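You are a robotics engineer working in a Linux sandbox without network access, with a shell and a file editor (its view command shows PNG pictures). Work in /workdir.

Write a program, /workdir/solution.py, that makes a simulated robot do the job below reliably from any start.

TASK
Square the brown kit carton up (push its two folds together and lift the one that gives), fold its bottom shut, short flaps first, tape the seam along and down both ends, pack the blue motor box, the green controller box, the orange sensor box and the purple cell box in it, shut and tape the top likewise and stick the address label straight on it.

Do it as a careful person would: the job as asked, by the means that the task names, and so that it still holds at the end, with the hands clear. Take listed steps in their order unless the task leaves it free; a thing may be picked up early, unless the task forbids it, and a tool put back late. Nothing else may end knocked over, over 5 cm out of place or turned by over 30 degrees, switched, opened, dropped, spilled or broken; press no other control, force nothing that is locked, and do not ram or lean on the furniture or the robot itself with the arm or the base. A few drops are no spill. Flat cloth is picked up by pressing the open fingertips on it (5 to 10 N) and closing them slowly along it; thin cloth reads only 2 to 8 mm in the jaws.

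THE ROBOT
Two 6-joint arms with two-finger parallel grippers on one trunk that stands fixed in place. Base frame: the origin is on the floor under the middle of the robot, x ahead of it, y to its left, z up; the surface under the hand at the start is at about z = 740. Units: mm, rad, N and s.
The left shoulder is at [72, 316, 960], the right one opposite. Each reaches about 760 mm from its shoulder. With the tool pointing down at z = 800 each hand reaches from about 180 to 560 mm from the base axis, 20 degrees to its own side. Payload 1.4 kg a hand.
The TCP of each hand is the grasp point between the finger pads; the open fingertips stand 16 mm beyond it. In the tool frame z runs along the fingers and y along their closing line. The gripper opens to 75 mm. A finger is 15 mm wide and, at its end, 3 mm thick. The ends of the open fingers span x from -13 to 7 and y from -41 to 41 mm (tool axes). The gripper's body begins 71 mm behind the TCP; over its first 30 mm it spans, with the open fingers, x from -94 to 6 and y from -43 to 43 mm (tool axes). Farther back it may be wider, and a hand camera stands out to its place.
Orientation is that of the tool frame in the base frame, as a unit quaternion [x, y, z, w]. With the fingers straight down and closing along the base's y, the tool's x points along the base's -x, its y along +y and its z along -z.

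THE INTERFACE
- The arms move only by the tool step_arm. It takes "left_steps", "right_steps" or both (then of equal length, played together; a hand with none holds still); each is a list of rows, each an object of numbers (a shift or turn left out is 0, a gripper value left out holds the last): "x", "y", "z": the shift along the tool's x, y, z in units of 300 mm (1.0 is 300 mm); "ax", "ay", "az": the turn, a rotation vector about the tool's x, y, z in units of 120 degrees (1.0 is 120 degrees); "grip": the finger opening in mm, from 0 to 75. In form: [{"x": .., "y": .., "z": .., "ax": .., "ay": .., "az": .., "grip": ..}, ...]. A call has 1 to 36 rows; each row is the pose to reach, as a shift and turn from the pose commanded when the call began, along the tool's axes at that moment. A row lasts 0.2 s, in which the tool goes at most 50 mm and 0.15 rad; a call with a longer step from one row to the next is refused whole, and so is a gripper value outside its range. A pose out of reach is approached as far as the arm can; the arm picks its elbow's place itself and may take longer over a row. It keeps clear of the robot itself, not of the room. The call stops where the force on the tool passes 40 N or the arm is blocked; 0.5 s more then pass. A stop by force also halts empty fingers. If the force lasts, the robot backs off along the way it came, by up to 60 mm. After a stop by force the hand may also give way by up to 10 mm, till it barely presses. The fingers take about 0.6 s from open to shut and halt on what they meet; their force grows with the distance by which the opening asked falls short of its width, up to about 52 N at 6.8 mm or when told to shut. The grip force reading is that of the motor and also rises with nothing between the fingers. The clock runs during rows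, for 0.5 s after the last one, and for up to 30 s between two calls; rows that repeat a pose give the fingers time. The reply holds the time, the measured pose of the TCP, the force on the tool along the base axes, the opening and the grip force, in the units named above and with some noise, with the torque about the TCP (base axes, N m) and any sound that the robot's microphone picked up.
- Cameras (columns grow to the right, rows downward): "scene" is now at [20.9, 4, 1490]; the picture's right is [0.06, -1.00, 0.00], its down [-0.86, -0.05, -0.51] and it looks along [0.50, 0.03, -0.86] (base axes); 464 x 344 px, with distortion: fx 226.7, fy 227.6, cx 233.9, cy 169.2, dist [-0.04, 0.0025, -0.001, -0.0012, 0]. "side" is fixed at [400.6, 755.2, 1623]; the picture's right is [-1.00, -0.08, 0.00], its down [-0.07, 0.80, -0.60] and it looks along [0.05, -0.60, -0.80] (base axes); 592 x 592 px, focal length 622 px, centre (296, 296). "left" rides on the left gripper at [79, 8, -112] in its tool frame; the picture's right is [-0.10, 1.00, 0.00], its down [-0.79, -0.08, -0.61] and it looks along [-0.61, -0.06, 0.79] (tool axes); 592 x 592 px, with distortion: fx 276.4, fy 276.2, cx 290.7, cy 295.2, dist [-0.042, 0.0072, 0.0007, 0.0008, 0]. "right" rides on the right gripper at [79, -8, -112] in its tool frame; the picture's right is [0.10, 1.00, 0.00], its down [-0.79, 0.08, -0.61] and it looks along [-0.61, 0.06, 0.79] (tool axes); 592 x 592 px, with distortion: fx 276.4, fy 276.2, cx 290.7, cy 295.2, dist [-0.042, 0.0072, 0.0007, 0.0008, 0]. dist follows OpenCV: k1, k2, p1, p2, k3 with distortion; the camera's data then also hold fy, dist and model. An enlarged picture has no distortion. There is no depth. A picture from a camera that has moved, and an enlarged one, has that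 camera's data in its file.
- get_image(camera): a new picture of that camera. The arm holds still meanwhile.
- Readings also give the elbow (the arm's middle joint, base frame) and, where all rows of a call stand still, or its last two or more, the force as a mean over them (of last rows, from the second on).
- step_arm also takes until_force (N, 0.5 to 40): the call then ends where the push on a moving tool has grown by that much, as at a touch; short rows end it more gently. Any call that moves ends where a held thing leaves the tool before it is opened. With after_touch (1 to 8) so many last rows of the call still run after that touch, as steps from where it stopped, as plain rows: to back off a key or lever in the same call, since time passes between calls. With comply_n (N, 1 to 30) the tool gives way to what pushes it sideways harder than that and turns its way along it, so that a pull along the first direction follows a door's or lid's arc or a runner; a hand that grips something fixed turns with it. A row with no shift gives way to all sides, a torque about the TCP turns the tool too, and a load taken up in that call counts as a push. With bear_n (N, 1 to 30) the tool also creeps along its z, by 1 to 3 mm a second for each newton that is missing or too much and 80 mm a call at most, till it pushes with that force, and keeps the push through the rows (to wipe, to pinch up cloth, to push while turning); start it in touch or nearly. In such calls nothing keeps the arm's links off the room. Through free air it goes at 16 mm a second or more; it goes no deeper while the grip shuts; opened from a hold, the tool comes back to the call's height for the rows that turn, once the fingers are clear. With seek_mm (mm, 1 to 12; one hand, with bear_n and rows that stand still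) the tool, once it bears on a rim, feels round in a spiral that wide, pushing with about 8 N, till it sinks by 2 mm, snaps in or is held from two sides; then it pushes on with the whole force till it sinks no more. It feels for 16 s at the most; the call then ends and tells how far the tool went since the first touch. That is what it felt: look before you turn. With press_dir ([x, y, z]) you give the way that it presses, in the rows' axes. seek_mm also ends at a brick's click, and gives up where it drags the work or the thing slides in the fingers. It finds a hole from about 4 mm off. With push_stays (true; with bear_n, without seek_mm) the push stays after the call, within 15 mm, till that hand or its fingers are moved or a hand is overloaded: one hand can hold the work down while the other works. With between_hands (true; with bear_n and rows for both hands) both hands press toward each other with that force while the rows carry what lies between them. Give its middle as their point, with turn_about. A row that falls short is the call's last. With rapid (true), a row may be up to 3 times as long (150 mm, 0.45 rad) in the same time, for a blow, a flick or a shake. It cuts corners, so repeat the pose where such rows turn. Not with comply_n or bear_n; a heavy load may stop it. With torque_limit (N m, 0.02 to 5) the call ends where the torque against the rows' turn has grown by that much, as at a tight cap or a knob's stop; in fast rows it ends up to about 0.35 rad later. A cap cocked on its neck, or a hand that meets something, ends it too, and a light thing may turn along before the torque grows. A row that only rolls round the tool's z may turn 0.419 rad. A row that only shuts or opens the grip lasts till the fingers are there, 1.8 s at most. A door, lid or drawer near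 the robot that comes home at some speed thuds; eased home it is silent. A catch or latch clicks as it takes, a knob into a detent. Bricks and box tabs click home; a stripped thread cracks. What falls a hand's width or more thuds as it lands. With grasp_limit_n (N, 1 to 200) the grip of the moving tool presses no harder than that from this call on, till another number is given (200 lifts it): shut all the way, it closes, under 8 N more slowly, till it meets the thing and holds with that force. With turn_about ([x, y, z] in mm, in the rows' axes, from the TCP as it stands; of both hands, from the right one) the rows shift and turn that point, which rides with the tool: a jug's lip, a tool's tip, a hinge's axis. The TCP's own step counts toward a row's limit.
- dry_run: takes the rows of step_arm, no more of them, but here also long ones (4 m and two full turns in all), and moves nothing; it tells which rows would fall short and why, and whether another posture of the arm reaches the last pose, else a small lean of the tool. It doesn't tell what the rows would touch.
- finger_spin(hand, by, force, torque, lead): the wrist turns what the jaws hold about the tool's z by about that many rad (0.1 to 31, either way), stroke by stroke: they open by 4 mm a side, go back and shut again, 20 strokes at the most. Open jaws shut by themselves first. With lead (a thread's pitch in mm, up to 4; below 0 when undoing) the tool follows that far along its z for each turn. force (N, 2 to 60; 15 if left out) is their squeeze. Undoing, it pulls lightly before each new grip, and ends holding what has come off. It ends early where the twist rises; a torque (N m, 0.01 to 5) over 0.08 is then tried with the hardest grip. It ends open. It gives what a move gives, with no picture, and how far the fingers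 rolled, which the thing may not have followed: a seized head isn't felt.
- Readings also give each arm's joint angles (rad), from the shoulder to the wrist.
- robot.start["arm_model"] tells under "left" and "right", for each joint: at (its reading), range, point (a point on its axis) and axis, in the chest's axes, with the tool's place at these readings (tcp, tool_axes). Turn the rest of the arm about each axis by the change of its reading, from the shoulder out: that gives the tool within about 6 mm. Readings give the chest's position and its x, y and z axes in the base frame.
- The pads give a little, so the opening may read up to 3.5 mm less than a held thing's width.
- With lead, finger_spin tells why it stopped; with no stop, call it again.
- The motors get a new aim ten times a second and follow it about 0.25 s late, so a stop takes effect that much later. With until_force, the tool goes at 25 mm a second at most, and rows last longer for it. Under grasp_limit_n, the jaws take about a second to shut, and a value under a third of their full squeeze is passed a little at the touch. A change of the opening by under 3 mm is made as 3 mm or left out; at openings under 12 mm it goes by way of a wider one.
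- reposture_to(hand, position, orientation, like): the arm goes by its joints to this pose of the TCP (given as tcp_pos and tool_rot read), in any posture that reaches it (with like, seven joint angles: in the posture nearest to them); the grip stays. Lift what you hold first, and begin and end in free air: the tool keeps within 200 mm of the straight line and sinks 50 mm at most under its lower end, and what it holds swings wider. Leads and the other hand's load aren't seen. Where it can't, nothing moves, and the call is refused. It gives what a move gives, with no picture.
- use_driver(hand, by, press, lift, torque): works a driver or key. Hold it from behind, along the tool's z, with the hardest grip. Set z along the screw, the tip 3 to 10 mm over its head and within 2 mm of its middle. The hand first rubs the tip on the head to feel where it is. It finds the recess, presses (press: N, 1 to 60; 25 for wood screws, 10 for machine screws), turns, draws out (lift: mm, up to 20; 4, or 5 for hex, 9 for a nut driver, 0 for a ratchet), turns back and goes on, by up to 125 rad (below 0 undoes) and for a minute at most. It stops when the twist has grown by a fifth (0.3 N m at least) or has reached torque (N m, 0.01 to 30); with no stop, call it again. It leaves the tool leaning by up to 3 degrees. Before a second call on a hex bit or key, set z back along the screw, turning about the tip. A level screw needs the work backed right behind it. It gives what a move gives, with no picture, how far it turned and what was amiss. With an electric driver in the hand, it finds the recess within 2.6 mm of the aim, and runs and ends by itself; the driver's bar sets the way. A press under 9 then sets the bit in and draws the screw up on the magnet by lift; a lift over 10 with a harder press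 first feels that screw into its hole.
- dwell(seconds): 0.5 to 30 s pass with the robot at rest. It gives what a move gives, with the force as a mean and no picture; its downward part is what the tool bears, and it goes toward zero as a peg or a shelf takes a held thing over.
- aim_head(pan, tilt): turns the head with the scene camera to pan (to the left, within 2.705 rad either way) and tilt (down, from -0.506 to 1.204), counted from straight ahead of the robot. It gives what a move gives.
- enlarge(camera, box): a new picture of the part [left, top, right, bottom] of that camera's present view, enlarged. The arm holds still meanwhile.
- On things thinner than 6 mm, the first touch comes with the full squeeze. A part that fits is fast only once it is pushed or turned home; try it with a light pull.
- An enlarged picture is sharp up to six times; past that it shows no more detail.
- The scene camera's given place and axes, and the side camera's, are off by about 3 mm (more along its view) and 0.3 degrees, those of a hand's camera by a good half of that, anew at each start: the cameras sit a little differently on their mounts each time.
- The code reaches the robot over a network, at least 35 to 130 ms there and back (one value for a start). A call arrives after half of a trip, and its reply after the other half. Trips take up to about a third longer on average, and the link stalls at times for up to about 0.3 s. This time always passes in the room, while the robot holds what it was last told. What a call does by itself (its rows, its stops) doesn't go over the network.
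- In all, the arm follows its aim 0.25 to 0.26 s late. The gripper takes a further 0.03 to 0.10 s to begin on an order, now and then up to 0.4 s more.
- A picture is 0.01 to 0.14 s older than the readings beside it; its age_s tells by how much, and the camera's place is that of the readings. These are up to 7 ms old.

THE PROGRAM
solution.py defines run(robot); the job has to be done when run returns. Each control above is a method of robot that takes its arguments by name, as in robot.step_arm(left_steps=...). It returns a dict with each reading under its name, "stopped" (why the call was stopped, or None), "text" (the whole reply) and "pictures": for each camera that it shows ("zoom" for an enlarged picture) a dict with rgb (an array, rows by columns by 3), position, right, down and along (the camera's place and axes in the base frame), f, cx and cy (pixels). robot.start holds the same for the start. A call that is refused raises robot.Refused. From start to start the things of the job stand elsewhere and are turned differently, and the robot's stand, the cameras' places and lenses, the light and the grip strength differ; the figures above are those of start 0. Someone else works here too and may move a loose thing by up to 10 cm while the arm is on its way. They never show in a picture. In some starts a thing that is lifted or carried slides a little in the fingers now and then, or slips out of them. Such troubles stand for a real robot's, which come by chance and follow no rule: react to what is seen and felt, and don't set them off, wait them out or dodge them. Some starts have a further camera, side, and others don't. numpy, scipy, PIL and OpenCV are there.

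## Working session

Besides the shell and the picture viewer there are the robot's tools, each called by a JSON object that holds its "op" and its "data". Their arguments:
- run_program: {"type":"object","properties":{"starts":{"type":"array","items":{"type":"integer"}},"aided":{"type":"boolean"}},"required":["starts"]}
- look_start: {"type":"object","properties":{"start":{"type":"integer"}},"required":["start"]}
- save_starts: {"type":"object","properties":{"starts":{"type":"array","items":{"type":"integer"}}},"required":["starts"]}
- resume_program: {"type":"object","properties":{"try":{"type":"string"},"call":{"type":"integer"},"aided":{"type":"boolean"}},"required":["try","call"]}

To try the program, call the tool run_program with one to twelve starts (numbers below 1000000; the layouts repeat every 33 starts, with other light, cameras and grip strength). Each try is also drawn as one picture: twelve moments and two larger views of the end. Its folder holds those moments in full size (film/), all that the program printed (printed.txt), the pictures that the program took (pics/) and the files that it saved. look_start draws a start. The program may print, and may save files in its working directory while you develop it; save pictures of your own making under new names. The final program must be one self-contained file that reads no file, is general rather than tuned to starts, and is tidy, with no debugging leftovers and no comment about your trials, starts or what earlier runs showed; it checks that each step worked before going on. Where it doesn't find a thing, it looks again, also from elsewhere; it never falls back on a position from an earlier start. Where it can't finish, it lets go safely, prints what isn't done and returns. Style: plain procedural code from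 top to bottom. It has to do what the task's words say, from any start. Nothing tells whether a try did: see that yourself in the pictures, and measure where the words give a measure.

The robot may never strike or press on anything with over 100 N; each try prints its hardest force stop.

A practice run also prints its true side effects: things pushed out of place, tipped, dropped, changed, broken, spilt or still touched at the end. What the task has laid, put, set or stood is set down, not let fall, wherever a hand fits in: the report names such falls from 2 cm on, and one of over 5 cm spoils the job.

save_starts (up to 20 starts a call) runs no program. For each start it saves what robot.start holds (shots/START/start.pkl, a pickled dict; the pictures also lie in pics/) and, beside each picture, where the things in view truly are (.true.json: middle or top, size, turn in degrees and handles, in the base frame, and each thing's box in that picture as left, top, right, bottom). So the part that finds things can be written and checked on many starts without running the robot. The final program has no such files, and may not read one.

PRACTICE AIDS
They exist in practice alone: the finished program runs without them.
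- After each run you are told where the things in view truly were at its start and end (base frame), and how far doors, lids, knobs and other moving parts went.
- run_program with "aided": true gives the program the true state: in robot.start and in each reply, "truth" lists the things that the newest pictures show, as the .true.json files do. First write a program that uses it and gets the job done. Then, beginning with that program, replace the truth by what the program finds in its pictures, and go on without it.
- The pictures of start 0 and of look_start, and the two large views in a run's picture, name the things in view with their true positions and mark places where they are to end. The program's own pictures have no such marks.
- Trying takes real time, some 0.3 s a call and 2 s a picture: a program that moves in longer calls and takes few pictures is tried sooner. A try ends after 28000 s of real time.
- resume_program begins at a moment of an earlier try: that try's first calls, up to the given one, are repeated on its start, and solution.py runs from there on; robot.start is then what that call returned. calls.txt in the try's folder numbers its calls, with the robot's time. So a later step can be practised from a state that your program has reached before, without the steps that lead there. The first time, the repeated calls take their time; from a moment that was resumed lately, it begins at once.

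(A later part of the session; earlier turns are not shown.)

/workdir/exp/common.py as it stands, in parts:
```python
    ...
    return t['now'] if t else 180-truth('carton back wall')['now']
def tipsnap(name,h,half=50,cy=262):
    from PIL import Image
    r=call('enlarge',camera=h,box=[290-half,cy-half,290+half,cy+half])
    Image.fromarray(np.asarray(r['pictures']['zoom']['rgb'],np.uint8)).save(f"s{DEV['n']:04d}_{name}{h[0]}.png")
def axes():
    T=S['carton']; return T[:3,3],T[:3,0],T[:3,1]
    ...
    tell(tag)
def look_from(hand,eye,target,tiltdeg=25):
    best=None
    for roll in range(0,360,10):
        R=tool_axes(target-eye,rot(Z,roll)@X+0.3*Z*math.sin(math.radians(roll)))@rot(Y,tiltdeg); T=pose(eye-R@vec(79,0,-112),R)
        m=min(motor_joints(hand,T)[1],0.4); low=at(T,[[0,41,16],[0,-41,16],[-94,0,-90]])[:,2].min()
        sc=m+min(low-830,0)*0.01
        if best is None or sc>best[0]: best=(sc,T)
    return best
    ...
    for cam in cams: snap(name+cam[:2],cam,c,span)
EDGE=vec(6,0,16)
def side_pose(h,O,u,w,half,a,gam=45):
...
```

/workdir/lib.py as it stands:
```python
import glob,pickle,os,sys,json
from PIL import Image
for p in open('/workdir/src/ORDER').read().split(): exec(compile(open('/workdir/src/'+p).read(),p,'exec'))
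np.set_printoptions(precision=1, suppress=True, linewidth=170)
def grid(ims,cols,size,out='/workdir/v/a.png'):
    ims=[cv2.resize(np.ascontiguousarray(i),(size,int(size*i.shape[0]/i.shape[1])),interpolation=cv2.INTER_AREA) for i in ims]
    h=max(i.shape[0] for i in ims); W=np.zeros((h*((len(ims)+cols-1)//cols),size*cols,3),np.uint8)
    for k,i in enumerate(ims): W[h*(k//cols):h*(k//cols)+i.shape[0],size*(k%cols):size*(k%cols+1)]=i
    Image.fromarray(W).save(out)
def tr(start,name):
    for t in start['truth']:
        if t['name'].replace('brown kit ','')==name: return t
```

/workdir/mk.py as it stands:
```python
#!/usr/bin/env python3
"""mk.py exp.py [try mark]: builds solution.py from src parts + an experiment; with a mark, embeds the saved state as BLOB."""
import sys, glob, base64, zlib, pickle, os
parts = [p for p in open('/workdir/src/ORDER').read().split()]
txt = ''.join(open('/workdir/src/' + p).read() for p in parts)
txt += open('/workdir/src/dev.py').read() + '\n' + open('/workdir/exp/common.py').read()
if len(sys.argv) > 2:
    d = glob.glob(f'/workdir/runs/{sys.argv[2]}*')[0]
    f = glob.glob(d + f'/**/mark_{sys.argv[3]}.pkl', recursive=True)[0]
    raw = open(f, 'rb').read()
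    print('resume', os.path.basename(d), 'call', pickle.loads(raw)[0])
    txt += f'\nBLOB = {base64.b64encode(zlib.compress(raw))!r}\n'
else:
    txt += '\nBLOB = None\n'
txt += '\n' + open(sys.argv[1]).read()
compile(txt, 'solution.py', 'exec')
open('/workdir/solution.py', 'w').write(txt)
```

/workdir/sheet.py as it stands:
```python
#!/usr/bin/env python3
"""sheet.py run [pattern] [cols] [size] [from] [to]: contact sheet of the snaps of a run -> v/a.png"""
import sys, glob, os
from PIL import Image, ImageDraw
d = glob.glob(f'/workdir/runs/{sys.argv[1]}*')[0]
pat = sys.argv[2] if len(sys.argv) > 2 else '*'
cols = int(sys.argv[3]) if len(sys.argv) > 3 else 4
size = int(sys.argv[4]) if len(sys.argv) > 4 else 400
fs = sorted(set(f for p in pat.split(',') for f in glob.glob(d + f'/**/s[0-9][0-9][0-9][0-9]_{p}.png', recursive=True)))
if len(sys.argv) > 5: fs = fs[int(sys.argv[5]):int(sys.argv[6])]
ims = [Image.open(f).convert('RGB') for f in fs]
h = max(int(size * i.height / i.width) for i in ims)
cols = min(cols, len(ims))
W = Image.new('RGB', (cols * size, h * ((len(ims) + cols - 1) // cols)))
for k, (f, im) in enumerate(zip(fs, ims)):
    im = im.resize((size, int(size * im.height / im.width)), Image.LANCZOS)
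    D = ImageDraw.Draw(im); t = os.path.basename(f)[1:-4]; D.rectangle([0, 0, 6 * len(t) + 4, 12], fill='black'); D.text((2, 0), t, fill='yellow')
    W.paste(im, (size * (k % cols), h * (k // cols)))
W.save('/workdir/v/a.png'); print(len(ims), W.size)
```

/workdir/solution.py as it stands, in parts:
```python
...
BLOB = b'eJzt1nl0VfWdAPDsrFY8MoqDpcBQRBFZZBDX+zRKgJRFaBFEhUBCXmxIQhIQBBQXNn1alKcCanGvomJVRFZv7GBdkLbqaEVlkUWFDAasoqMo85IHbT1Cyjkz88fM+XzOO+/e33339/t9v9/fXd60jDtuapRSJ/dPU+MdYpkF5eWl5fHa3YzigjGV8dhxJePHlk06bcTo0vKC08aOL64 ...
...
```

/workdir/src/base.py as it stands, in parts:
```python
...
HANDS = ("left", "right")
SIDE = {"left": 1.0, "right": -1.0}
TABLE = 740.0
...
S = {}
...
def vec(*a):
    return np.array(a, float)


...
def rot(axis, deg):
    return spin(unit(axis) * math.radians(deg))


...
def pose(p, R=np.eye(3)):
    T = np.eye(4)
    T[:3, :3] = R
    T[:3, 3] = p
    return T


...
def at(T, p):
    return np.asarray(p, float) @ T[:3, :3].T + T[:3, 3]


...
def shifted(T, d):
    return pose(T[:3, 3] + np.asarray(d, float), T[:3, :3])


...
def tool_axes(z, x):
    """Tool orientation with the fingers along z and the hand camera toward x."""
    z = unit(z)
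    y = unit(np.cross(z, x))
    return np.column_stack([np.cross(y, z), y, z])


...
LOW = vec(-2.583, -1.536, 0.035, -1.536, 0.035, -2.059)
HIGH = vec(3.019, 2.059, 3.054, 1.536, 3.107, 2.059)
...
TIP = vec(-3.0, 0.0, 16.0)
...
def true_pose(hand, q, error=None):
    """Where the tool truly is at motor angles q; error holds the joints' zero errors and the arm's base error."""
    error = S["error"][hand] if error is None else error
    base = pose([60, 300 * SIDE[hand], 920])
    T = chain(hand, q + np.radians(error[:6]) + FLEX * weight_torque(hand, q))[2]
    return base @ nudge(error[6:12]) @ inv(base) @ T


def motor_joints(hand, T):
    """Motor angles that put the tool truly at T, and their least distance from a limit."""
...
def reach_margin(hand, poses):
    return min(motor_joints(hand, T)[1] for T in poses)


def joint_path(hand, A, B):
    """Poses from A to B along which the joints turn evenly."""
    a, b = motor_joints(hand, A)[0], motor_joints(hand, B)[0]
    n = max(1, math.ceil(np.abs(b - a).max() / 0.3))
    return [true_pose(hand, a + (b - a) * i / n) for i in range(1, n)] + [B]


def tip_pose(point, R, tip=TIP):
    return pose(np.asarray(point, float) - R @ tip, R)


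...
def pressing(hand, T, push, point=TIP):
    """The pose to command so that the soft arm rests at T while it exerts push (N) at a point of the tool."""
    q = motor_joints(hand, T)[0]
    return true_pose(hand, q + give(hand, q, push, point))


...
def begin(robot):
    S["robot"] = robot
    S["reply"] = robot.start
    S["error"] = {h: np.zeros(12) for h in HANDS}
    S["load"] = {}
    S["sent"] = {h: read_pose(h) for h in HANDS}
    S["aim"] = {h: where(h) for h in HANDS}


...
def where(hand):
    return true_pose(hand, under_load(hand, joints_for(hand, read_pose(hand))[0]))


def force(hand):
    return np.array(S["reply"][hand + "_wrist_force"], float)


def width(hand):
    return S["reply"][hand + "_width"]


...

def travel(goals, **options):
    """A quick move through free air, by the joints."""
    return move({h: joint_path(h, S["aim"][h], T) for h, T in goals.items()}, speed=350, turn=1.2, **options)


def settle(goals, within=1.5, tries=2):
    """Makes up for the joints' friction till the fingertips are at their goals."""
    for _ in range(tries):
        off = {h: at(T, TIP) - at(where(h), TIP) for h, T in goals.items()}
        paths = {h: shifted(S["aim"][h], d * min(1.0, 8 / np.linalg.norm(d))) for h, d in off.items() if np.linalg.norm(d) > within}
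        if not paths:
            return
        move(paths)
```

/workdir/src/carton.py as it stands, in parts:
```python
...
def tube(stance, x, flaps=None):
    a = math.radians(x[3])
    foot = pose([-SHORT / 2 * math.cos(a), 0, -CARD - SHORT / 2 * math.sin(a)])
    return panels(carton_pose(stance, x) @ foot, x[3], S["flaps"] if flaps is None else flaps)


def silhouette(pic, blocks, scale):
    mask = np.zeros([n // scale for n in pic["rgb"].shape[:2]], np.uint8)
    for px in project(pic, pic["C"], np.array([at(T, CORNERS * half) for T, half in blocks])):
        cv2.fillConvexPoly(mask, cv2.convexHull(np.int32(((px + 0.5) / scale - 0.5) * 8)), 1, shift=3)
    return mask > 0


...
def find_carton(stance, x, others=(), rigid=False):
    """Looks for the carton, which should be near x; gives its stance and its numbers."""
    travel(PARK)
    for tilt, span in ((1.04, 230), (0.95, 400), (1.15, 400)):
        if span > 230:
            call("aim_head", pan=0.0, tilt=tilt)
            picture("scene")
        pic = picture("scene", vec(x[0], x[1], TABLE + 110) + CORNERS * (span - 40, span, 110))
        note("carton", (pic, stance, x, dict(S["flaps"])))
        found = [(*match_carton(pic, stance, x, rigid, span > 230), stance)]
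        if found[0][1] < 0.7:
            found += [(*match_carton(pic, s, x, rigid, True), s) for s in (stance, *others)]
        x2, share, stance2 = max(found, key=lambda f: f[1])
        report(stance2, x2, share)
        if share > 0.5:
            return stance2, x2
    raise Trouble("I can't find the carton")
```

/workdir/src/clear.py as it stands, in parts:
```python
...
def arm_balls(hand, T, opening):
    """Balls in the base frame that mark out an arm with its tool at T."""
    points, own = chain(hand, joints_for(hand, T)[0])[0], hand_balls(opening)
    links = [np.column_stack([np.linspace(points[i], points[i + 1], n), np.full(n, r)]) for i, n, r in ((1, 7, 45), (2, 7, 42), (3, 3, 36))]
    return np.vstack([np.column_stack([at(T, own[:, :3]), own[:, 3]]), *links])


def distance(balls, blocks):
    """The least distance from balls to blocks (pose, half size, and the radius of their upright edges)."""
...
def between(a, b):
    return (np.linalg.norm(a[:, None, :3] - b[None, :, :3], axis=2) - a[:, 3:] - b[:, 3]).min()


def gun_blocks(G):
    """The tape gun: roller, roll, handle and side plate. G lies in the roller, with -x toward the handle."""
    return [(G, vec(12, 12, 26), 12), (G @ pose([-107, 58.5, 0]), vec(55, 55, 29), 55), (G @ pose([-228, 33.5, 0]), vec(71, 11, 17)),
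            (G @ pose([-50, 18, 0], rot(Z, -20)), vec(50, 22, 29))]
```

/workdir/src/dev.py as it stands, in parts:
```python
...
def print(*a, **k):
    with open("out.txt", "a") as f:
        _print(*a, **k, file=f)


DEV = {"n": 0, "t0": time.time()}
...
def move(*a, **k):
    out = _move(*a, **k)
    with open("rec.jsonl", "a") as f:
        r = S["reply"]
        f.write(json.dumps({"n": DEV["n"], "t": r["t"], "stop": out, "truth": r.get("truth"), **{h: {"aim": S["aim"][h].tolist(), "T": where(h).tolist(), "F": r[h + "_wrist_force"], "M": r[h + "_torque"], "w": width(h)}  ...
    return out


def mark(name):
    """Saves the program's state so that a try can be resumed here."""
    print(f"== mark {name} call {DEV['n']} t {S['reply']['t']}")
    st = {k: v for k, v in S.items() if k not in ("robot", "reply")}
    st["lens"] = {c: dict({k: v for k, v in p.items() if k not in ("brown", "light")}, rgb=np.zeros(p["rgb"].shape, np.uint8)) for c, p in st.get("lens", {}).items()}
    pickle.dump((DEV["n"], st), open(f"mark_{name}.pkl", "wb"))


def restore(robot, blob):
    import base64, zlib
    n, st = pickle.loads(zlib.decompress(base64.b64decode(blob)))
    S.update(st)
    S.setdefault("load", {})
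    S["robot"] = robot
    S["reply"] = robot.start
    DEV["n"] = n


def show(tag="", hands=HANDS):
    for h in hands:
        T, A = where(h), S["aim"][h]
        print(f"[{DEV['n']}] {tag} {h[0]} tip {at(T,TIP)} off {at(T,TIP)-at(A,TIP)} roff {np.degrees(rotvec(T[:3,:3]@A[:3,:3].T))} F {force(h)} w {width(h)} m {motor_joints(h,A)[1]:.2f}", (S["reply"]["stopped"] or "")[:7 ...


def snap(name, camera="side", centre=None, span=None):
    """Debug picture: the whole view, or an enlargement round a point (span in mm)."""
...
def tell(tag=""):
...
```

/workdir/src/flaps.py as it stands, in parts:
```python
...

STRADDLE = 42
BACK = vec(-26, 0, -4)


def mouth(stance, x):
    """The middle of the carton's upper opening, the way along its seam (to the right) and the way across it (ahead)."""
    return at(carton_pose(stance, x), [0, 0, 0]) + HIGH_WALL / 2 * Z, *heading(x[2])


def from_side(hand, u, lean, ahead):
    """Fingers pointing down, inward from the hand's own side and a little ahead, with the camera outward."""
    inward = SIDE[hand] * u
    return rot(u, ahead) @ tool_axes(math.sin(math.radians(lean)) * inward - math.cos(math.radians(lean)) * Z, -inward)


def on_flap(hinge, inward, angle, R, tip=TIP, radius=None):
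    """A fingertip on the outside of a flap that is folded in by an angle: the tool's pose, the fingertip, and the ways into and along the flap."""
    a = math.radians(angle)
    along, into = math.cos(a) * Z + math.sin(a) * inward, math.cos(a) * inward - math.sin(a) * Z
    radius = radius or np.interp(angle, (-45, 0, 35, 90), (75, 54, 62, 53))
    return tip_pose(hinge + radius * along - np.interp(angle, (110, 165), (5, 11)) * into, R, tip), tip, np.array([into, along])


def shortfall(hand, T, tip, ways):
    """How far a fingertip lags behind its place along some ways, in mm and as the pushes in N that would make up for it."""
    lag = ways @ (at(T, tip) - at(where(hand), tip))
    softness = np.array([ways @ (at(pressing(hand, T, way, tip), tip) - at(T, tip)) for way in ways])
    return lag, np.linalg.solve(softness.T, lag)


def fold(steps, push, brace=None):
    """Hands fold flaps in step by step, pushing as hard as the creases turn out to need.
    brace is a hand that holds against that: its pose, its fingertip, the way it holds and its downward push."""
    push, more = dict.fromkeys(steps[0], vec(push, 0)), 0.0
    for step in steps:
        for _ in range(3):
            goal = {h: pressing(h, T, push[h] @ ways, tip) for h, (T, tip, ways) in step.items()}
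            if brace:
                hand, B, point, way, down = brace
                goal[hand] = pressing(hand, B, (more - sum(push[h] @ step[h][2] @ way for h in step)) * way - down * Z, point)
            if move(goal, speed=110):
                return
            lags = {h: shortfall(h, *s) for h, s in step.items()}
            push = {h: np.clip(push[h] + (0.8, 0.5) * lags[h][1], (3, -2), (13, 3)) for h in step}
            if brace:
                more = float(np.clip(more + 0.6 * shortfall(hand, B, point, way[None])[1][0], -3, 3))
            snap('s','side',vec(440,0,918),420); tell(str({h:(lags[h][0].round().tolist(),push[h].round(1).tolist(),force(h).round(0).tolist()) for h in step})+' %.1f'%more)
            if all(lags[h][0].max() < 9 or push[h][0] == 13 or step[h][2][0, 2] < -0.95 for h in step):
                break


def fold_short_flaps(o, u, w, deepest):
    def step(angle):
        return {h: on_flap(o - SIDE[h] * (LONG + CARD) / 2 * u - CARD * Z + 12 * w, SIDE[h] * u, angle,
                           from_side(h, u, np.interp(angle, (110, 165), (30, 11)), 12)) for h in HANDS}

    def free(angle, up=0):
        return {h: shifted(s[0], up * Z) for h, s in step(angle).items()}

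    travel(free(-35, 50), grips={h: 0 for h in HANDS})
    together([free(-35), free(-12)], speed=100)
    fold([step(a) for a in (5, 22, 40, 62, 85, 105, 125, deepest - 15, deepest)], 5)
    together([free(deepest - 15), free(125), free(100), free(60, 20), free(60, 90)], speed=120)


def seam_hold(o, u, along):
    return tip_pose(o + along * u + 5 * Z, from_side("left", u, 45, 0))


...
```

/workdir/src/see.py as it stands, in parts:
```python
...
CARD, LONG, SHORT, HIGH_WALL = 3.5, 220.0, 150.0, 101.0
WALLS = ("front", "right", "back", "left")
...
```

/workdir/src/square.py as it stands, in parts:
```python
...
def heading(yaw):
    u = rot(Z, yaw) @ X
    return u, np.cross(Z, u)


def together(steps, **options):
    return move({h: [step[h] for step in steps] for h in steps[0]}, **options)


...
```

```bash
cd /workdir; python3 - <<'E'
import re
b=open('src/base.py').read()
old=b[b.index('def joint_path('):b.index('def tip_pose(')]
b=b.replace(old,'')
old=b[b.index('def travel('):b.index('def settle(')]
b=b.replace(old,'')
b=b.replace('''    S["load"] = {}
''','''    S["load"], S["held"], S["things"] = {}, {}, {"table": [(pose([600, 0, TABLE - 50]), vec(450, 900, 50))]}
''')
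open('src/base.py','w').write(b)
c=open('src/clear.py').read()
c=c.replace('''    return np.vstack([np.column_stack([at(T, own[:, :3]), own[:, 3]]), *links])
''','''    own = np.vstack([own, S["held"].get(hand, np.zeros((0, 4)))])
    return np.vstack([np.column_stack([at(T, own[:, :3]), own[:, 3]]), *links])
''')
c=c[:c.index('def gun_blocks')]+'''def room(hand, poses, opening=None, but=()):
    """How near an arm comes to the things on the table, but for some, at these poses."""
    opening = width(hand) if opening is None else opening
    return distance(np.vstack([arm_balls(hand, T, opening) for T in poses]), [b for name, t in S["things"].items() if name not in but for b in t])


def route(hand, B, opening):
    """Poses on a way by the joints to B, with the arm raised as far as the things in between need."""
    a, b = motor_joints(hand, S["aim"][hand])[0], motor_joints(hand, B)[0]
    enough = min(25, room(hand, [S["aim"][hand]], opening), room(hand, [B], opening)) - 3
    best = -1000, [B]
    for lifts in sorted(itertools.product((0, 0.15, 0.3, 0.5), repeat=2), key=sum):
        raised = [np.clip(q + lift * vec(0, -0.7, -0.6, 0.5, 0, 0), np.minimum(q, LOW + 0.15), np.maximum(q, HIGH - 0.15))
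                  for q, lift in zip((a, b), lifts)]
        stops = [a, *raised, b]
        path = [true_pose(hand, p + (q - p) * t) for p, q in zip(stops, stops[1:])
                for t in np.linspace(0, 1, 1 + math.ceil(np.abs(q - p).max() / 0.11))[1:]][:-1] + [B]
        if reach_margin(hand, path) >= 0:
            best = max(best, (room(hand, path, opening), path), key=lambda c: c[0])
            if best[0] >= enough:
                break
    if best[0] < enough: print('tight route',hand,best[0],enough)
    return best[1]


def travel(goals, grips=None, **options):
    """A quick move through free air; where the arms would meet on the way, one goes after the other."""
    opening = {h: max(width(h), (grips or {}).get(h, 0)) for h in HANDS}
    paths = {h: route(h, T, opening[h]) for h, T in goals.items()}
    plans = [[paths]]
    if len(paths) == 2:
        plans += [[{h: paths[h]} for h in order] for order in (HANDS, HANDS[::-1])]

    def apart(plan):
        now, least = dict(S["aim"]), 30.0
        for part in plan:
            for k in range(max(map(len, part.values()))):
                now.update({h: p[min(k, len(p) - 1)] for h, p in part.items()})
                least = min(least, between(*(arm_balls(h, now[h], opening[h]) for h in HANDS)))
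        return least

    for part in max(plans, key=apart):
        stop = move(part, speed=380, turn=1.2, grips=grips, **options)
        if stop:
            return stop
'''
open('src/clear.py','w').write(c)
d=open('src/dev.py').read()
d=d.replace('''    S.setdefault("load", {})
''','''    S.setdefault("load", {}); S.setdefault("held", {}); S.setdefault("things", {"table": [(pose([600, 0, TABLE - 50]), vec(450, 900, 50))]})
''')
open('src/dev.py','w').write(d)
k=open('src/carton.py').read()
k=k.replace('''        if share > 0.5:
            return stance2, x2
''','''        if share > 0.5:
            carton_is(stance2, x2)
            return stance2, x2
''').replace('''def silhouette(''','''def carton_is(stance, x):
    S["things"]["carton"] = list(tube(stance, x).values())


def silhouette(''')
open('src/carton.py','w').write(k)
f=open('src/flaps.py').read()
f=f[:f.index('def fold(steps')]+'''def fold(steps, push):
    """Both hands fold their flaps in step by step, pushing as hard as the creases turn out to need."""
    push = dict.fromkeys(HANDS, vec(push, 0))
    for step in steps:
        for _ in range(3):
            if move({h: pressing(h, T, push[h] @ ways, tip) for h, (T, tip, ways) in step.items()}, speed=110):
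                return
            lags = {h: shortfall(h, *s) for h, s in step.items()}
            push = {h: np.clip(push[h] + (0.8, 0.5) * lags[h][1], (3, -2), (13, 3)) for h in step}
            if DEV.get('film'): snap('s','side',vec(420,0,900),420)
            tell(str({h:(lags[h][0].round().tolist(),push[h].round(1).tolist(),force(h).round(0).tolist()) for h in step}))
            if all(lags[h][0].max() < 9 or push[h][0] == 13 or step[h][2][0, 2] < -0.95 for h in step):
                break


'''+f[f.index('def fold_short_flaps'):f.index('def seam_hold')]+'''def astride(o, u):
    return tip_pose(o - 70 * u + 5 * Z, from_side("left", u, 45, 0))


def fold_long_flaps(o, u, w):
    """Folds both long flaps down; the left hand ends astride the seam and holds them there."""
    half, hook = (SHORT + CARD) / 2, TIP + STRADDLE / 2 * Y

    def step(angle):
        return {"left": on_flap(o - np.interp(angle, (10, 70), (25, 70)) * u + half * w, -w, angle, from_side("left", u, 45, -25), hook),
                "right": on_flap(o - np.interp(angle, (10, 70), (15, -30)) * u - half * w, w, min(90, max(angle, 1.12 * angle)),
                                 rot(Z, 10) @ from_side("right", -w, 50, 0))}

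    def free(angle, up=0):
        return {h: shifted(s[0], up * Z) for h, s in step(angle).items()}

    travel(free(-22, 55), grips={"left": STRADDLE, "right": 0})
    together([free(-22), free(-10)], speed=100)
    fold([step(a) for a in (5, 22, 40, 58, 75, 90)], 6)
    flat = free(90)["right"]
    move({"left": pressing("left", astride(o, u), -17 * Z), "right": pressing("right", flat, -8 * Z)}, speed=80); show('both')
    R = where("right")
    move({"right": [R, shifted(R, 25 * Z - 25 * w), shifted(R, 70 * Z - 110 * w)]}, speed=150)
'''
open('src/flaps.py','w').write(f)
t=open('src/turn.py').read()
t+='''

def slide(stance, x, goal):
    """Pinches a standing long flap and slides the carton over the table with it."""
    def hold(side, flip, lean, t):
        o, u, w = mouth(stance, x + t * (goal - x))
        return pose(o + side * (SHORT + CARD) / 2 * w + 48 * Z, rot(w, lean) @ tool_axes(-Z, flip * u))

    def ease(hand, *how):
        ways = [hold(*how, t) for t in (0, 0.5, 1)]
        ways += [shifted(T, 60 * Z) for T in ways[::2]]
        swing = np.abs(np.diff([motor_joints(hand, T)[0] for T in ways[:3]], axis=0)).max()
        return min(0.35, reach_margin(hand, ways)) - abs(how[2]) / 300 - (swing > 1.5)

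    hand, *how = max(itertools.product(HANDS, (-1, 1), (-1, 1), (-20, 0, 20)), key=lambda c: ease(*c))
    print('slide',hand,how,ease(hand,*how))
    first, last = hold(*how, 0), hold(*how, 1)
    travel({hand: shifted(first, 65 * Z)}, grips={hand: 50})
    move({hand: first}, speed=120)
    settle({hand: first}, 3)
    move({}, grips={hand: 0}, grasp_limit_n=25); show('pinched',[hand])
    if width(hand) > 1:
        move({hand: [hold(*how, t) for t in np.linspace(0, 1, 7)[1:]]}, speed=110, turn=0.6)
        settle({hand: last}, 3); show('slid',[hand])
    move({}, grips={hand: 40})
    move({hand: shifted(S["aim"][hand], 65 * Z)})
    carton_is(stance, goal)
'''
open('src/turn.py','w').write(t)
E
cat > exp/u1.py <<'E'
def run(robot):
    restore(robot,BLOB); S['flaps']={('left',-1):99,('right',-1):99}
    st,x=find_carton('bottom up',vec(437,0,-90,90),rigid=True); tell()
    goal=vec(420,15,-20,90)
    slide(st,x,goal); snap('slid')
    st,x=find_carton('bottom up',goal,rigid=True); tell(); S['x']=x
    mark('yawed')
    DEV['film']=True
    fold_long_flaps(*mouth(st,x)); snap('held','side',vec(420,0,900),420); tell(); show('held')
    mark('held')
E
./mk.py exp/u1.py 053 short && ./dry.py
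```

```text
resume 053_start45 call 144Traceback (most recent call last):
  File "/workdir/./dry.py", line 34, in <module>
    try: g['run'](r); print('dry ok, t %.0f'%r.t)
         ~~~~~~~~^^^
  File "solution.py", line 1305, in run
    slide(st,x,goal); snap('slid')
    ~~~~~^^^^^^^^^^^
TypeError: slide() missing 2 required positional arguments: 'O2' and 'u2'
```

```bash
cd /workdir; cp exp/common.py exp/common_old.py; python3 - <<'E'
c=open('exp/common.py').read()
c=c[:c.index('EDGE=vec(6,0,16)')]
c=c[c.index('def tipsnap'):]
c=c.replace(c[c.index('def axes()'):c.index('def look_from')],'')
open('exp/common.py','w').write(c)
E
./mk.py exp/u1.py 053 short && ./dry.py
```

```text
resume 053_start45 call 144
slide left [-1, -1, -20] -0.18223232145762513
dry ok, t 17
```

```bash
cd /workdir; cat > a23.py <<'E'
from lib import *
S['error']={h:np.zeros(12) for h in HANDS}; S['load']={}; S['held']={}; S['things']={}
np.set_printoptions(precision=2)
def study(stance,x,goal,flaps):
    S['flaps']=flaps; R=[]
    def hold(side, flip, lean, along, t):
        o, u, w = mouth(stance, x + t * (goal - x))
        return pose(o + side * (SHORT + CARD) / 2 * w + along*u + 58 * Z, rot(w, lean) @ tool_axes(-Z, flip * u))
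    for hand,*how in itertools.product(HANDS,(-1,1),(-1,1),(-45,-30,-15,0,15,30,45),(-60,0,60)):
        ways=[hold(*how,t) for t in (0,.5,1)]
        m=reach_margin(hand,ways+[shifted(T,50*Z) for T in ways[::2]])
        if m<0: continue
        carton_is(stance,x); c=room(hand,ways[:1],50)
        sw=np.abs(np.diff([motor_joints(hand, T)[0] for T in ways[:3]], axis=0)).max()
        R.append((round(m,2),round(c),round(sw,1),hand,how))
    R.sort(reverse=True); print(stance,x,goal); [print('  ',r) for r in [r for r in R if r[1]>3][:6]]
study('bottom up',vec(430,0,-90,90),vec(420,0,-20,90),{('left',-1):99,('right',-1):99})
study('upright',vec(420,0,0,90),vec(430,0,-90,90),{(w,-1):90 for w in WALLS})
E
python3 a23.py
```

```text
bottom up [430.   0. -90.  90.] [420.   0. -20.  90.]
   (np.float64(0.56), 26, np.float64(0.8), 'left', [-1, -1, -45, -60])
   (0.43, 10, np.float64(0.7), 'left', [-1, -1, -45, 0])
   (0.32, 26, np.float64(0.8), 'left', [-1, -1, -30, -60])
   (0.07, 24, np.float64(0.7), 'left', [-1, -1, -30, 0])
upright [420.   0.   0.  90.] [430.   0. -90.  90.]
   (0.55, 22, np.float64(1.0), 'left', [-1, -1, -45, -60])
   (0.39, 7, np.float64(0.8), 'left', [-1, -1, -45, 0])
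   (0.3, 26, np.float64(1.0), 'left', [-1, -1, -30, -60])
   (0.25, 22, np.float64(0.9), 'left', [1, -1, -45, -60])
   (0.16, 7, np.float64(0.8), 'left', [1, -1, -45, 0])
   (0.11, 24, np.float64(0.8), 'left', [-1, -1, -30, 0])
```

```bash
cd /workdir; python3 - <<'E'
t=open('src/turn.py').read()
t=t[:t.index('def slide(')]+'''def slide(stance, x, goal):
    """Pinches a standing long flap near one end and slides the carton over the table with it."""
    def hold(side, end, lean, t):
        o, u, w = mouth(stance, x + t * (goal - x))
        return pose(o + side * (SHORT + CARD) / 2 * w + end * 60 * u + 54 * Z, rot(w, end * lean) @ tool_axes(-Z, end * u))

    def ease(hand, *how):
        ways = [hold(*how, t) for t in np.linspace(0, 1, 5)]
        return min(0.4, reach_margin(hand, ways + [shifted(T, 55 * Z) for T in ways[::4]])) + 0.01 * (hand == "left") - abs(how[2] - 40) / 500

    hand, *how = max(itertools.product(HANDS, (-1, 1), (-1, 1), (20, 40, 48)), key=lambda c: ease(*c))
    print('slide',hand,how,ease(hand,*how))
    first, last = hold(*how, 0), hold(*how, 1)
    travel({hand: shifted(first, 55 * Z)}, grips={hand: 50})
    move({hand: first}, speed=120)
    settle({hand: first}, 3)
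    move({}, grips={hand: 0}, grasp_limit_n=25); show('pinched',[hand])
    if width(hand) > 1:
        move({hand: [hold(*how, t) for t in np.linspace(0, 1, 7)[1:]]}, speed=110, turn=0.6)
        settle({hand: last}, 3); show('slid',[hand])
    move({}, grips={hand: 40})
    move({hand: shifted(S["aim"][hand], 55 * Z)})
    carton_is(stance, goal)
'''
open('src/turn.py','w').write(t)
E
./mk.py exp/u1.py 053 short && ./dry.py
```

```text
resume 053_start45 call 144
slide left [-1, -1, 40] 0.41000000000000003
dry ok, t 18
```

{"op": "resume_program", "data": {"try": "053_start45", "call": 144, "aided": true}}

```text
start 45: the program ran to its end; ended at 221 s after 35 calls; force stops 0; side effects: kit carton back bottom is still touched; picture: runs/068_start45/film.png
truly, at the start (base frame, mm): brown kit carton middle [479.0, 34.0, 742.0], turned -90.0 degrees; blue motor box middle [431.0, 501.0, 762.0], turned -42.0 degrees; brown kit carton inside top [435.0, 34.0, 818.0], turned -90.0 degrees; green controller box middle [499.0, 429.0, 759.0], turned -49.0 degrees; orange sensor box middle [354.0, 425.0, 760.0], turned -51.0 degrees; purple cell box middle [424.0, 353.0, 759.0], turned -40.0 degrees; address label middle [529.0, -450.0, 815.0], turned -90.0 degrees; red tape gun middle [476.0, -295.0, 769.0], turned 0.0 degrees; label feeder middle [555.0, -450.0, 777.0], turned -90.0 degrees; brown kit carton right bottom flap middle [394.0, -151.0, 744.0], turned to -0.0 degrees (shut 90.0, open 0.0); order board middle [425.0, 425.0, 744.0], turned -45.0 degrees; brown kit carton back bottom flap middle [390.0, -116.0, 751.0], turned to 0.0 degrees (shut 90.0, open 0.0); brown kit carton right wall middle [479.0, -151.0, 744.0], turned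 to 2.0 degrees (shut 90.0, open 0.0); brown kit carton back wall middle [479.0, -116.0, 751.0], turned to 178.0 degrees (shut 90.0, open 0.0); brown kit carton back top flap middle [568.0, -116.0, 751.0], turned to 0.0 degrees (shut 90.0, open 0.0)
truly, at the end (base frame, mm): brown kit carton middle [422.0, -25.0, 866.0], turned 16.0 degrees; blue motor box middle [431.0, 501.0, 762.0], turned -42.0 degrees; brown kit carton inside top [401.0, 48.0, 911.0], turned 16.0 degrees; green controller box middle [499.0, 429.0, 759.0], turned -49.0 degrees; address label middle [529.0, -450.0, 815.0], turned -90.0 degrees; brown kit carton left bottom flap middle [333.0, 27.0, 907.0], turned to 99.4 degrees (shut 90.0, open 0.0); brown kit carton back bottom flap middle [396.0, 87.0, 917.0], turned to 90.6 degrees (shut 90.0, open 0.0); brown kit carton left wall middle [296.0, 18.0, 866.0], turned to 87.4 degrees (shut 90.0, open 0.0); brown kit carton front bottom flap middle [422.0, -24.0, 955.0], turned to 1.5 degrees (shut 90.0, open 0.0); brown kit carton back wall middle [385.0, 124.0, 866.0], turned to 92.6 degrees (shut 90.0, open 0.0); brown kit carton right bottom flap middle [475.0, 72.0, 907.0], turned to 99.2 degrees (shut 90.0, open 0.0); brown kit carton left top flap middle [297.0, 18.0, 781.0], turned to 1.2 degrees (shut 90.0, open 0.0); brown kit carton back top flap middle [386.0, 121.0, 778.0], turned to 4.7 degrees (shut 90.0, open 0.0); brown kit carton right wall middle [511.0, 81.0, 866.0], turned to 87.4 degrees (shut 90.0, open 0.0); brown kit carton front top flap middle [423.0, -27.0, 778.0], turned to -2.5 degrees (shut 90.0, open 0.0); red tape gun middle [423.0, -271.0, 769.0], turned 60.0 degrees
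truly, parts that move: brown kit carton right bottom flap turns from 90 (shut) to 0 (open) degrees: -0 at the start, -0 to 99.2 on the way, 99.2 at the end; brown kit carton back bottom flap turns from 90 (shut) to 0 (open) degrees: 0 at the start, 0 to 90.6 on the way, 90.6 at the end; brown kit carton right wall turns from 90 (shut) to 0 (open) degrees: 2 at the start, 2 to 88.9 on the way, 87.4 at the end; brown kit carton back wall turns from 90 (shut) to 0 (open) degrees: 178 at the start, 91.1 to 178 on the way, 92.6 at the end; brown kit carton back top flap turns from 90 (shut) to 0 (open) degrees: 0 at the start, 0 to 4.7 on the way, 4.7 at the end; brown kit carton left bottom flap turns from 90 (shut) to 0 (open) degrees: 99.5 at the start, 99.4 to 99.5 on the way, 99.4 at the end; brown kit carton front bottom flap turns from 90 (shut) to 0 (open) degrees: 0.1 at the start, 0.1 to 13.7 on the way, 1.5 at the end; brown kit carton left wall turns from 90 (shut) to 0 (open) degrees: 88.9 at the start, 87.4 to 88.9 on the way, 87.4 at the end
```

```bash
cd /workdir; cat runs/068*/out.txt | cut -c1-260; ./sheet.py 068 '*' 4 380
```

```text
[146] SEEN bottom up [442.9   1.9 -89.8  89.9] share 0.65 TRUE bottom up [439.8  -1.  -89.5  88.9] rms 1.3 err [ 3.1  2.9 -0.3  1. ]
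[146]  carton ([363.0, 0.0, 866.0], -89.0, 90) lbf=99.5 ltf=1.2 lw=88.9 rbf=99.2 rtf=1.0 rw=88.9
slide left [-1, -1, 40] 0.41000000000000003
[149] pinched l tip [365.3  50.5 960.1] off [-0.7  1.5 -1.6] roff [0.3 0.3 0. ] F [ 0.9 -0.2  0.1] w 3.0 m 0.71 
[151] slid l tip [348.3 -41.6 961.3] off [-2.9  6.8 -0.9] roff [ 1.4  0.3 -0.8] F [-0.5  2.5 -0.1] w 3.0 m 0.79 
[156] SEEN bottom up [425.8  14.1 -18.7  89.9] share 0.53 TRUE bottom up [423.1  13.5 -20.4  87.4] rms 1.4 err [2.7 0.6 1.6 2.4]
[156]  carton ([393.0, -57.0, 866.0], -20.0, 90) bw=92.6 lbf=99.4 ltf=1.2 lw=87.4
== mark yawed call 156 t 199.6
[160] {'left': ([-11.0, -4.0], [4.5, -0.2], [2.0, 4.0, 2.0]), 'right': ([-5.0, -9.0], [5.5, -0.6], [-2.0, -5.0, 0.0])} carton ([405.0, -66.0, 866.0], -15.0, 90) bbf=8.9 bw=92.6 fbf=11.2 ftf=1.3 lbf=99.4 lw=87.4 rbf=99.2 rw=87.4
[162] {'left': ([8.0, 1.0], [5.7, -0.1], [3.0, 6.0, 4.0]), 'right': ([3.0, 10.0], [6.2, -0.0], [-7.0, -7.0, -1.0])} carton ([417.0, -61.0, 866.0], -10.0, 90) bbf=12.1 bw=92.6 fbf=13.5 ftf=1.1 lbf=99.4 lw=87.4 rbf=99.2 rw=87.4
[164] {'left': ([7.0, 1.0], [6.9, -0.0], [-0.0, 6.0, 1.0]), 'right': ([3.0, 6.0], [6.9, 0.3], [-2.0, -6.0, 0.0])} carton ([418.0, -60.0, 866.0], -9.0, 90) bbf=13.6 bw=92.6 fbf=13.7 ftf=1.1 lbf=99.4 lw=87.4 rbf=99.2 rw=87.4
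[166] {'left': ([-1.0, 6.0], [6.7, 0.4], [3.0, 4.0, 7.0]), 'right': ([-5.0, 22.0], [6.1, 1.6], [-1.0, -6.0, 0.0])} carton ([421.0, -42.0, 866.0], 4.0, 90) bbf=45.8 bw=92.6 fbf=6.6 ftf=1.6 lbf=99.4 ltf=1.2 lw=87.4 rbf=99.2 rw=87.4
[168] {'left': ([-6.0, 6.0], [5.8, 0.6], [1.0, 4.0, 5.0]), 'right': ([-5.0, 11.0], [4.7, 2.3], [0.0, -5.0, 1.0])} carton ([425.0, -38.0, 866.0], 9.0, 90) bbf=49.5 bw=92.6 fbf=6.7 ftf=1.4 lbf=99.4 ltf=1.2 lw=87.4 rbf=99.2 rw=87.4
[170] {'left': ([-6.0, 6.0], [4.9, 0.9], [2.0, 3.0, 5.0]), 'right': ([-2.0, 3.0], [4.0, 2.4], [5.0, -3.0, 1.0])} carton ([425.0, -38.0, 866.0], 10.0, 90) bbf=49.7 bw=92.6 fbf=7.5 ftf=1.4 lbf=99.4 ltf=1.2 lw=87.4 rbf=99.2 rw=87.4
[172] {'left': ([0.0, 2.0], [4.9, 1.1], [2.0, 4.0, 6.0]), 'right': ([-6.0, 7.0], [3.0, 2.7], [-0.0, -4.0, 1.0])} carton ([424.0, -32.0, 866.0], 15.0, 90) bbf=61.3 bw=92.6 fbf=4.5 ftf=2.2 lbf=99.4 ltf=1.2 lw=87.4 rbf=99.2 rw=87.4
[174] {'left': ([6.0, 0.0], [5.8, 1.3], [-0.0, 4.0, 4.0]), 'right': ([-7.0, 4.0], [3.0, 2.6], [-0.0, -1.0, 0.0])} carton ([424.0, -31.0, 866.0], 16.0, 90) bbf=72.8 bw=92.6 fbf=1.9 ftf=1.7 lbf=99.4 ltf=1.2 lw=87.4 rbf=99.2 rw=87.4
[176] {'left': ([5.0, -1.0], [6.5, 1.4], [2.0, 0.0, 8.0]), 'right': ([-6.0, 1.0], [3.0, 2.3], [1.0, -1.0, 1.0])} carton ([423.0, -30.0, 866.0], 16.0, 90) bbf=90.5 bw=92.6 fbf=1.5 lbf=99.4 ltf=1.2 lw=87.4 rbf=99.2 rw=87.4
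[177] both l tip [358.3  37.  925.2] off [ 69.6 -68.   81.9] roff [-16.3 -18.8   0.6] F [ 0.6 -0.6 17.1] w 42.8 m 0.80 
[177] both r tip [432.2 -33.  889.8] off [ 6.7  6.1 11.7] roff [ 1.6 -1.9  0.3] F [-4.  -1.2  1.4] w 0.0 m 0.83 
[179]  carton ([422.0, -25.0, 866.0], 16.0, 90) bbf=90.6 btf=4.7 bw=92.6 fbf=1.5 lbf=99.4 ltf=1.2 lw=87.4 rbf=99.2 rw=87.4
[179] held l tip [358.5  37.4 924.7] off [ 69.8 -67.6  81.3] roff [-16.1 -18.8   0.5] F [ 0.1 -1.  16.8] w 42.8 m 0.80 
[179] held r tip [ 396.7 -136.2  956. ] off [-0.2  0.9 -3.9] roff [-0.5  0.4 -0.1] F [-0.8  1.1 -1.7] w 0.0 m 0.54 
== mark held call 179 t 221.1
11 (1520, 1140)
```

View /workdir/v/a.png

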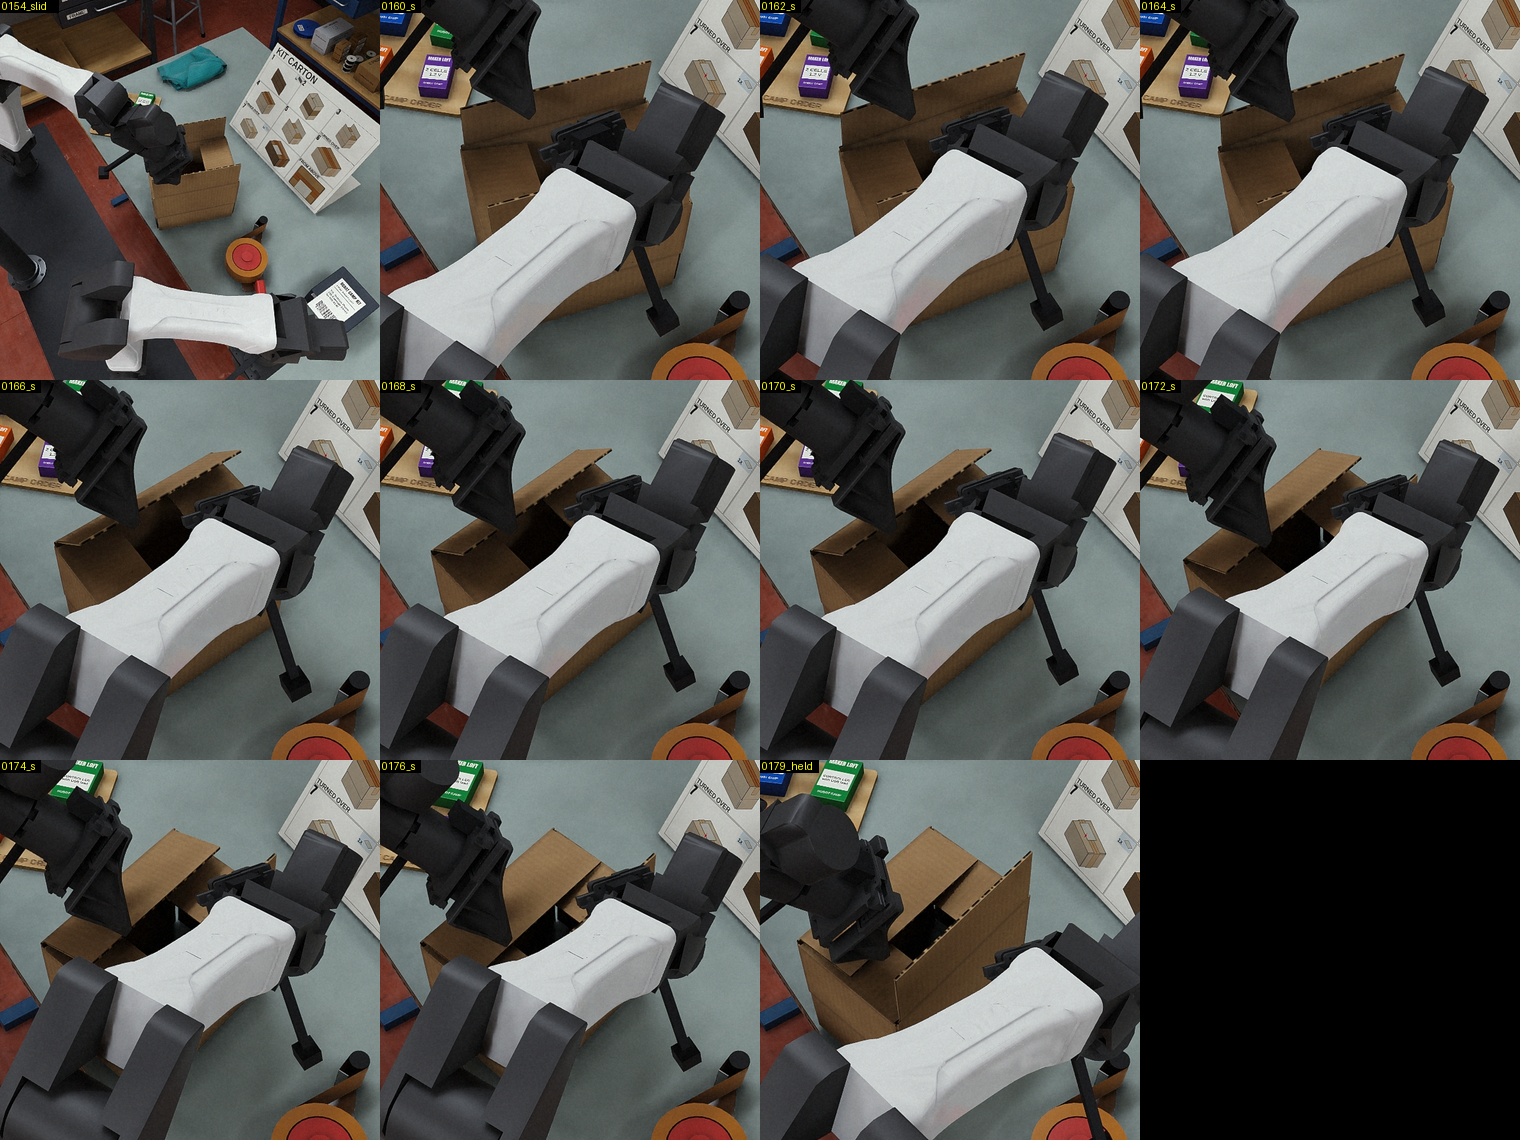

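```bash
cd /workdir; cat > a22.py <<'E'
from lib import *
exec(open('exp/common.py').read())
S['error']={h:np.zeros(12) for h in HANDS}; S['load']={}; S['held']={}
np.set_printoptions(precision=2)
half=(SHORT+CARD)/2
def study(top,cy,leanR,leanL,az,aR,aL,yaw=-20,cx=420,verbose=False,push=8,op=70):
    o=vec(cx,cy,top); u,w=heading(yaw)
    out=[]
    for a in (-10,5,22,40,58,75,90,91,92,93):
        RR=from_side('right',-w,leanR,0)
        RL=rot(Z,az)@from_side('left',-w,leanL if a<91 else 70,0)
        r=on_flap(o-aR*u-half*w,w,min(a,90),RR); l=on_flap(o-aL*u+half*w,-w,min(a,90),RL,EDGE)
        if a>90: r=on_flap(o+45*u-half*w,w,90,RR,radius=45); l=on_flap(o-50*u+half*w,-w,90,RL,EDGE,{91:52,92:97,93:22}[a])
        C={h:pressing(h,T,(push if a<91 else 15)*ways[0],tip) for h,(T,tip,ways) in (('right',r),('left',l))}
        m=[min(motor_joints(h,C[h])[1],motor_joints(h,T[0])[1]) for h,T in (('right',r),('left',l))]
        c=between(arm_balls('left',C['left'],0),arm_balls('right',C['right'],op))
        c2=between(arm_balls('left',l[0],0),arm_balls('right',r[0],op))
        x=vec(cx,cy,yaw,90); st='bottom up' if top>900 else 'upright'; e=-1 if top>900 else 1
        B=tube(st,x,{('front',e):min(a,90),('back',e):min(a,90),('left',e):90,('right',e):90}); B=list(B.values())
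        cl=[distance(arm_balls(h,T[0],p)[20:],B) for h,T,p in (('right',r,op),('left',l,0))]
        low=[(b[:,2]-b[:,3]).min() for b in (arm_balls('right',r[0],op),arm_balls('left',l[0],0))]
        out.append((*m,c,c2,*cl,*low))
        if verbose: print(a,np.array(out[-1]).round(2),np.degrees(motor_joints('right',C['right'])[0]).round(),np.degrees(motor_joints('left',C['left'])[0]).round())
    return np.array(out).min(0)
if __name__=='__main__':
  for leanR in (45,55):
    for leanL,az in ((50,20),(55,30),(60,30),(55,40)):
        print(leanR,leanL,az,study(918,0,leanR,leanL,az,10,10),study(843,0,leanR,leanL,az,10,10))
  study(918,0,55,55,30,10,10,verbose=True)
E
python3 a22.py
```

```text
45 50 20 [  0.9    0.38  19.25  19.8   30.83  19.15 915.   876.89] [  0.89   0.38  21.74  19.8   31.08  19.15 841.64 801.89]
45 55 30 [  0.9    0.51  25.24  24.87  30.83  11.52 915.   876.89] [  0.89   0.51  26.83  24.87  31.08  11.52 841.64 801.89]
45 60 30 [  0.9    0.48  31.38  28.65  30.83  11.52 915.   876.89] [  0.89   0.48  32.81  28.65  31.08  11.52 841.64 801.89]
45 55 40 [  0.9    0.53  18.09  21.66  30.83  15.29 915.   876.89] [  0.89   0.45  18.75  21.66  31.08  15.29 841.64 801.89]
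55 50 20 [  0.78   0.38  40.13  38.45  23.41  19.15 909.12 876.89] [  0.73   0.38  42.37  38.45  23.66  19.15 834.12 801.89]
55 55 30 [  0.78   0.51  44.29  41.8   23.41  11.52 909.12 876.89] [  0.73   0.51  44.36  41.8   23.66  11.52 834.12 801.89]
55 60 30 [  0.78   0.48  47.26  43.13  23.41  11.52 909.12 876.89] [  0.73   0.48  47.37  43.13  23.66  11.52 834.12 801.89]
55 55 40 [  0.78   0.53  35.91  36.13  23.41  15.29 909.12 876.89] [  0.73   0.45  37.26  36.13  23.66  15.29 834.12 801.89]
-10 [  0.78   0.55 110.44 162.56  37.4   32.2  915.   915.  ] [ 21.  -6. 120.  14.  47. -35.] [ 17.  13.  96.  39.  34. -51.]
5 [  0.82   0.59  87.14 134.06  40.6   35.7  915.   915.  ] [ 23.  -3. 119.  13.  49. -33.] [ 19.  13.  98.  36.  36. -48.]
22 [  0.88   0.65  65.54 101.42  47.41  42.31 915.   915.  ] [ 26.   0. 117.  14.  52. -30.] [ 22.  13. 100.  35.  39. -45.]
40 [  0.93   0.71  50.61  70.78  50.28  46.72 915.   915.  ] [ 28.   4. 117.  14.  55. -29.] [ 24.  14. 102.  32.  43. -42.]
58 [  0.95   0.77  44.29  52.81  43.92  46.97 915.   915.  ] [ 29.   7. 118.  13.  57. -27.] [ 25.  15. 106.  28.  46. -40.]
75 [  0.94   0.79  47.18  43.05  34.24  41.24 915.   915.  ] [ 29.   9. 121.  12.  59. -27.] [ 25.  16. 109.  25.  49. -39.]
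90 [  0.9    0.8   56.16  41.8   23.41  30.78 909.12 915.  ] [ 29.  11. 123.  11.  60. -27.] [ 25.  17. 111.  22.  51. -40.]
91 [  0.87   0.58 106.43  71.98  23.41  19.67 909.12 876.89] [ 21.  20. 115.  22.  58. -33.] [ 20.  10. 137.  -1.  42. -30.]
92 [  0.87   0.64  79.05  43.13  23.41  11.52 909.12 876.89] [ 21.  20. 115.  22.  58. -33.] [ 28.  11. 138.  -6.  47. -23.]
93 [  0.87   0.51 128.92  95.06  23.41  26.56 909.12 876.89] [ 21.  20. 115.  22.  58. -33.] [ 15.  10. 135.   4.  39. -37.]
```

```bash
cd /workdir; python3 - <<'E'
f=open('src/flaps.py').read()
f=f.replace('''STRADDLE = 42
BACK = vec(-26, 0, -4)

''','')
f=f[:f.index('def astride')]+'''def finger_across(o, u, w, beyond, push, up=0.0):
    """The left fingers lying nearly flat over the left long flap, their tips so far beyond the seam."""
    T = tip_pose(o - 45 * u - beyond * w + (2 + up) * Z, rot(Z, 25) @ from_side("left", -w, 70, 0), EDGE)
    return pressing("left", T, -push * Z, EDGE)


def fold_long_flaps(o, u, w):
    """Folds both long flaps down; the left fingers end across the seam and hold them there."""
    half = (SHORT + CARD) / 2
    R = {"left": rot(Z, 25) @ from_side("left", -w, 55, 0), "right": from_side("right", w * -1, 50, 0)}

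    def step(angle):
        return {h: on_flap(o - 10 * u + SIDE[h] * half * w, -SIDE[h] * w, angle, R[h]) for h in HANDS}

    def free(angle, up=0):
        return {h: shifted(s[0], up * Z) for h, s in step(angle).items()}

    travel(free(-28, 40), grips={"left": 0, "right": 70})
    together([free(-28), free(-10)], speed=100)
    fold([step(a) for a in (5, 22, 40, 58, 75, 90)], 6)
    aside = on_flap(o + 45 * u - half * w, w, 90, R["right"], radius=45)[0]
    move({"left": finger_across(o, u, w, -28, 12), "right": pressing("right", aside, -14 * Z)}, speed=80); show('aside')
    move({"left": [finger_across(o, u, w, -14, 6, 9), finger_across(o, u, w, 20, 4, 16), finger_across(o, u, w, 20, 17)]}, speed=80); show('both')
    T = where("right")
    move({"right": [T, shifted(T, 25 * Z - 25 * w), shifted(T, 70 * Z - 110 * w)]}, speed=150)
'''
open('src/flaps.py','w').write(f)
E
cat > exp/u2.py <<'E'
def run(robot):
    restore(robot,BLOB); st,x='bottom up',S['x']
    DEV['film']=False
    fold_long_flaps(*mouth(st,x)); snap('held','side',vec(420,0,900),420); snap('held','scene',vec(420,0,900),420); snap('l','left'); tell(); show('held')
    mark('held')
E
./mk.py exp/u2.py 068 yawed && ./dry.py
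```

```text
resume 068_start45 call 156
dry ok, t 15
```

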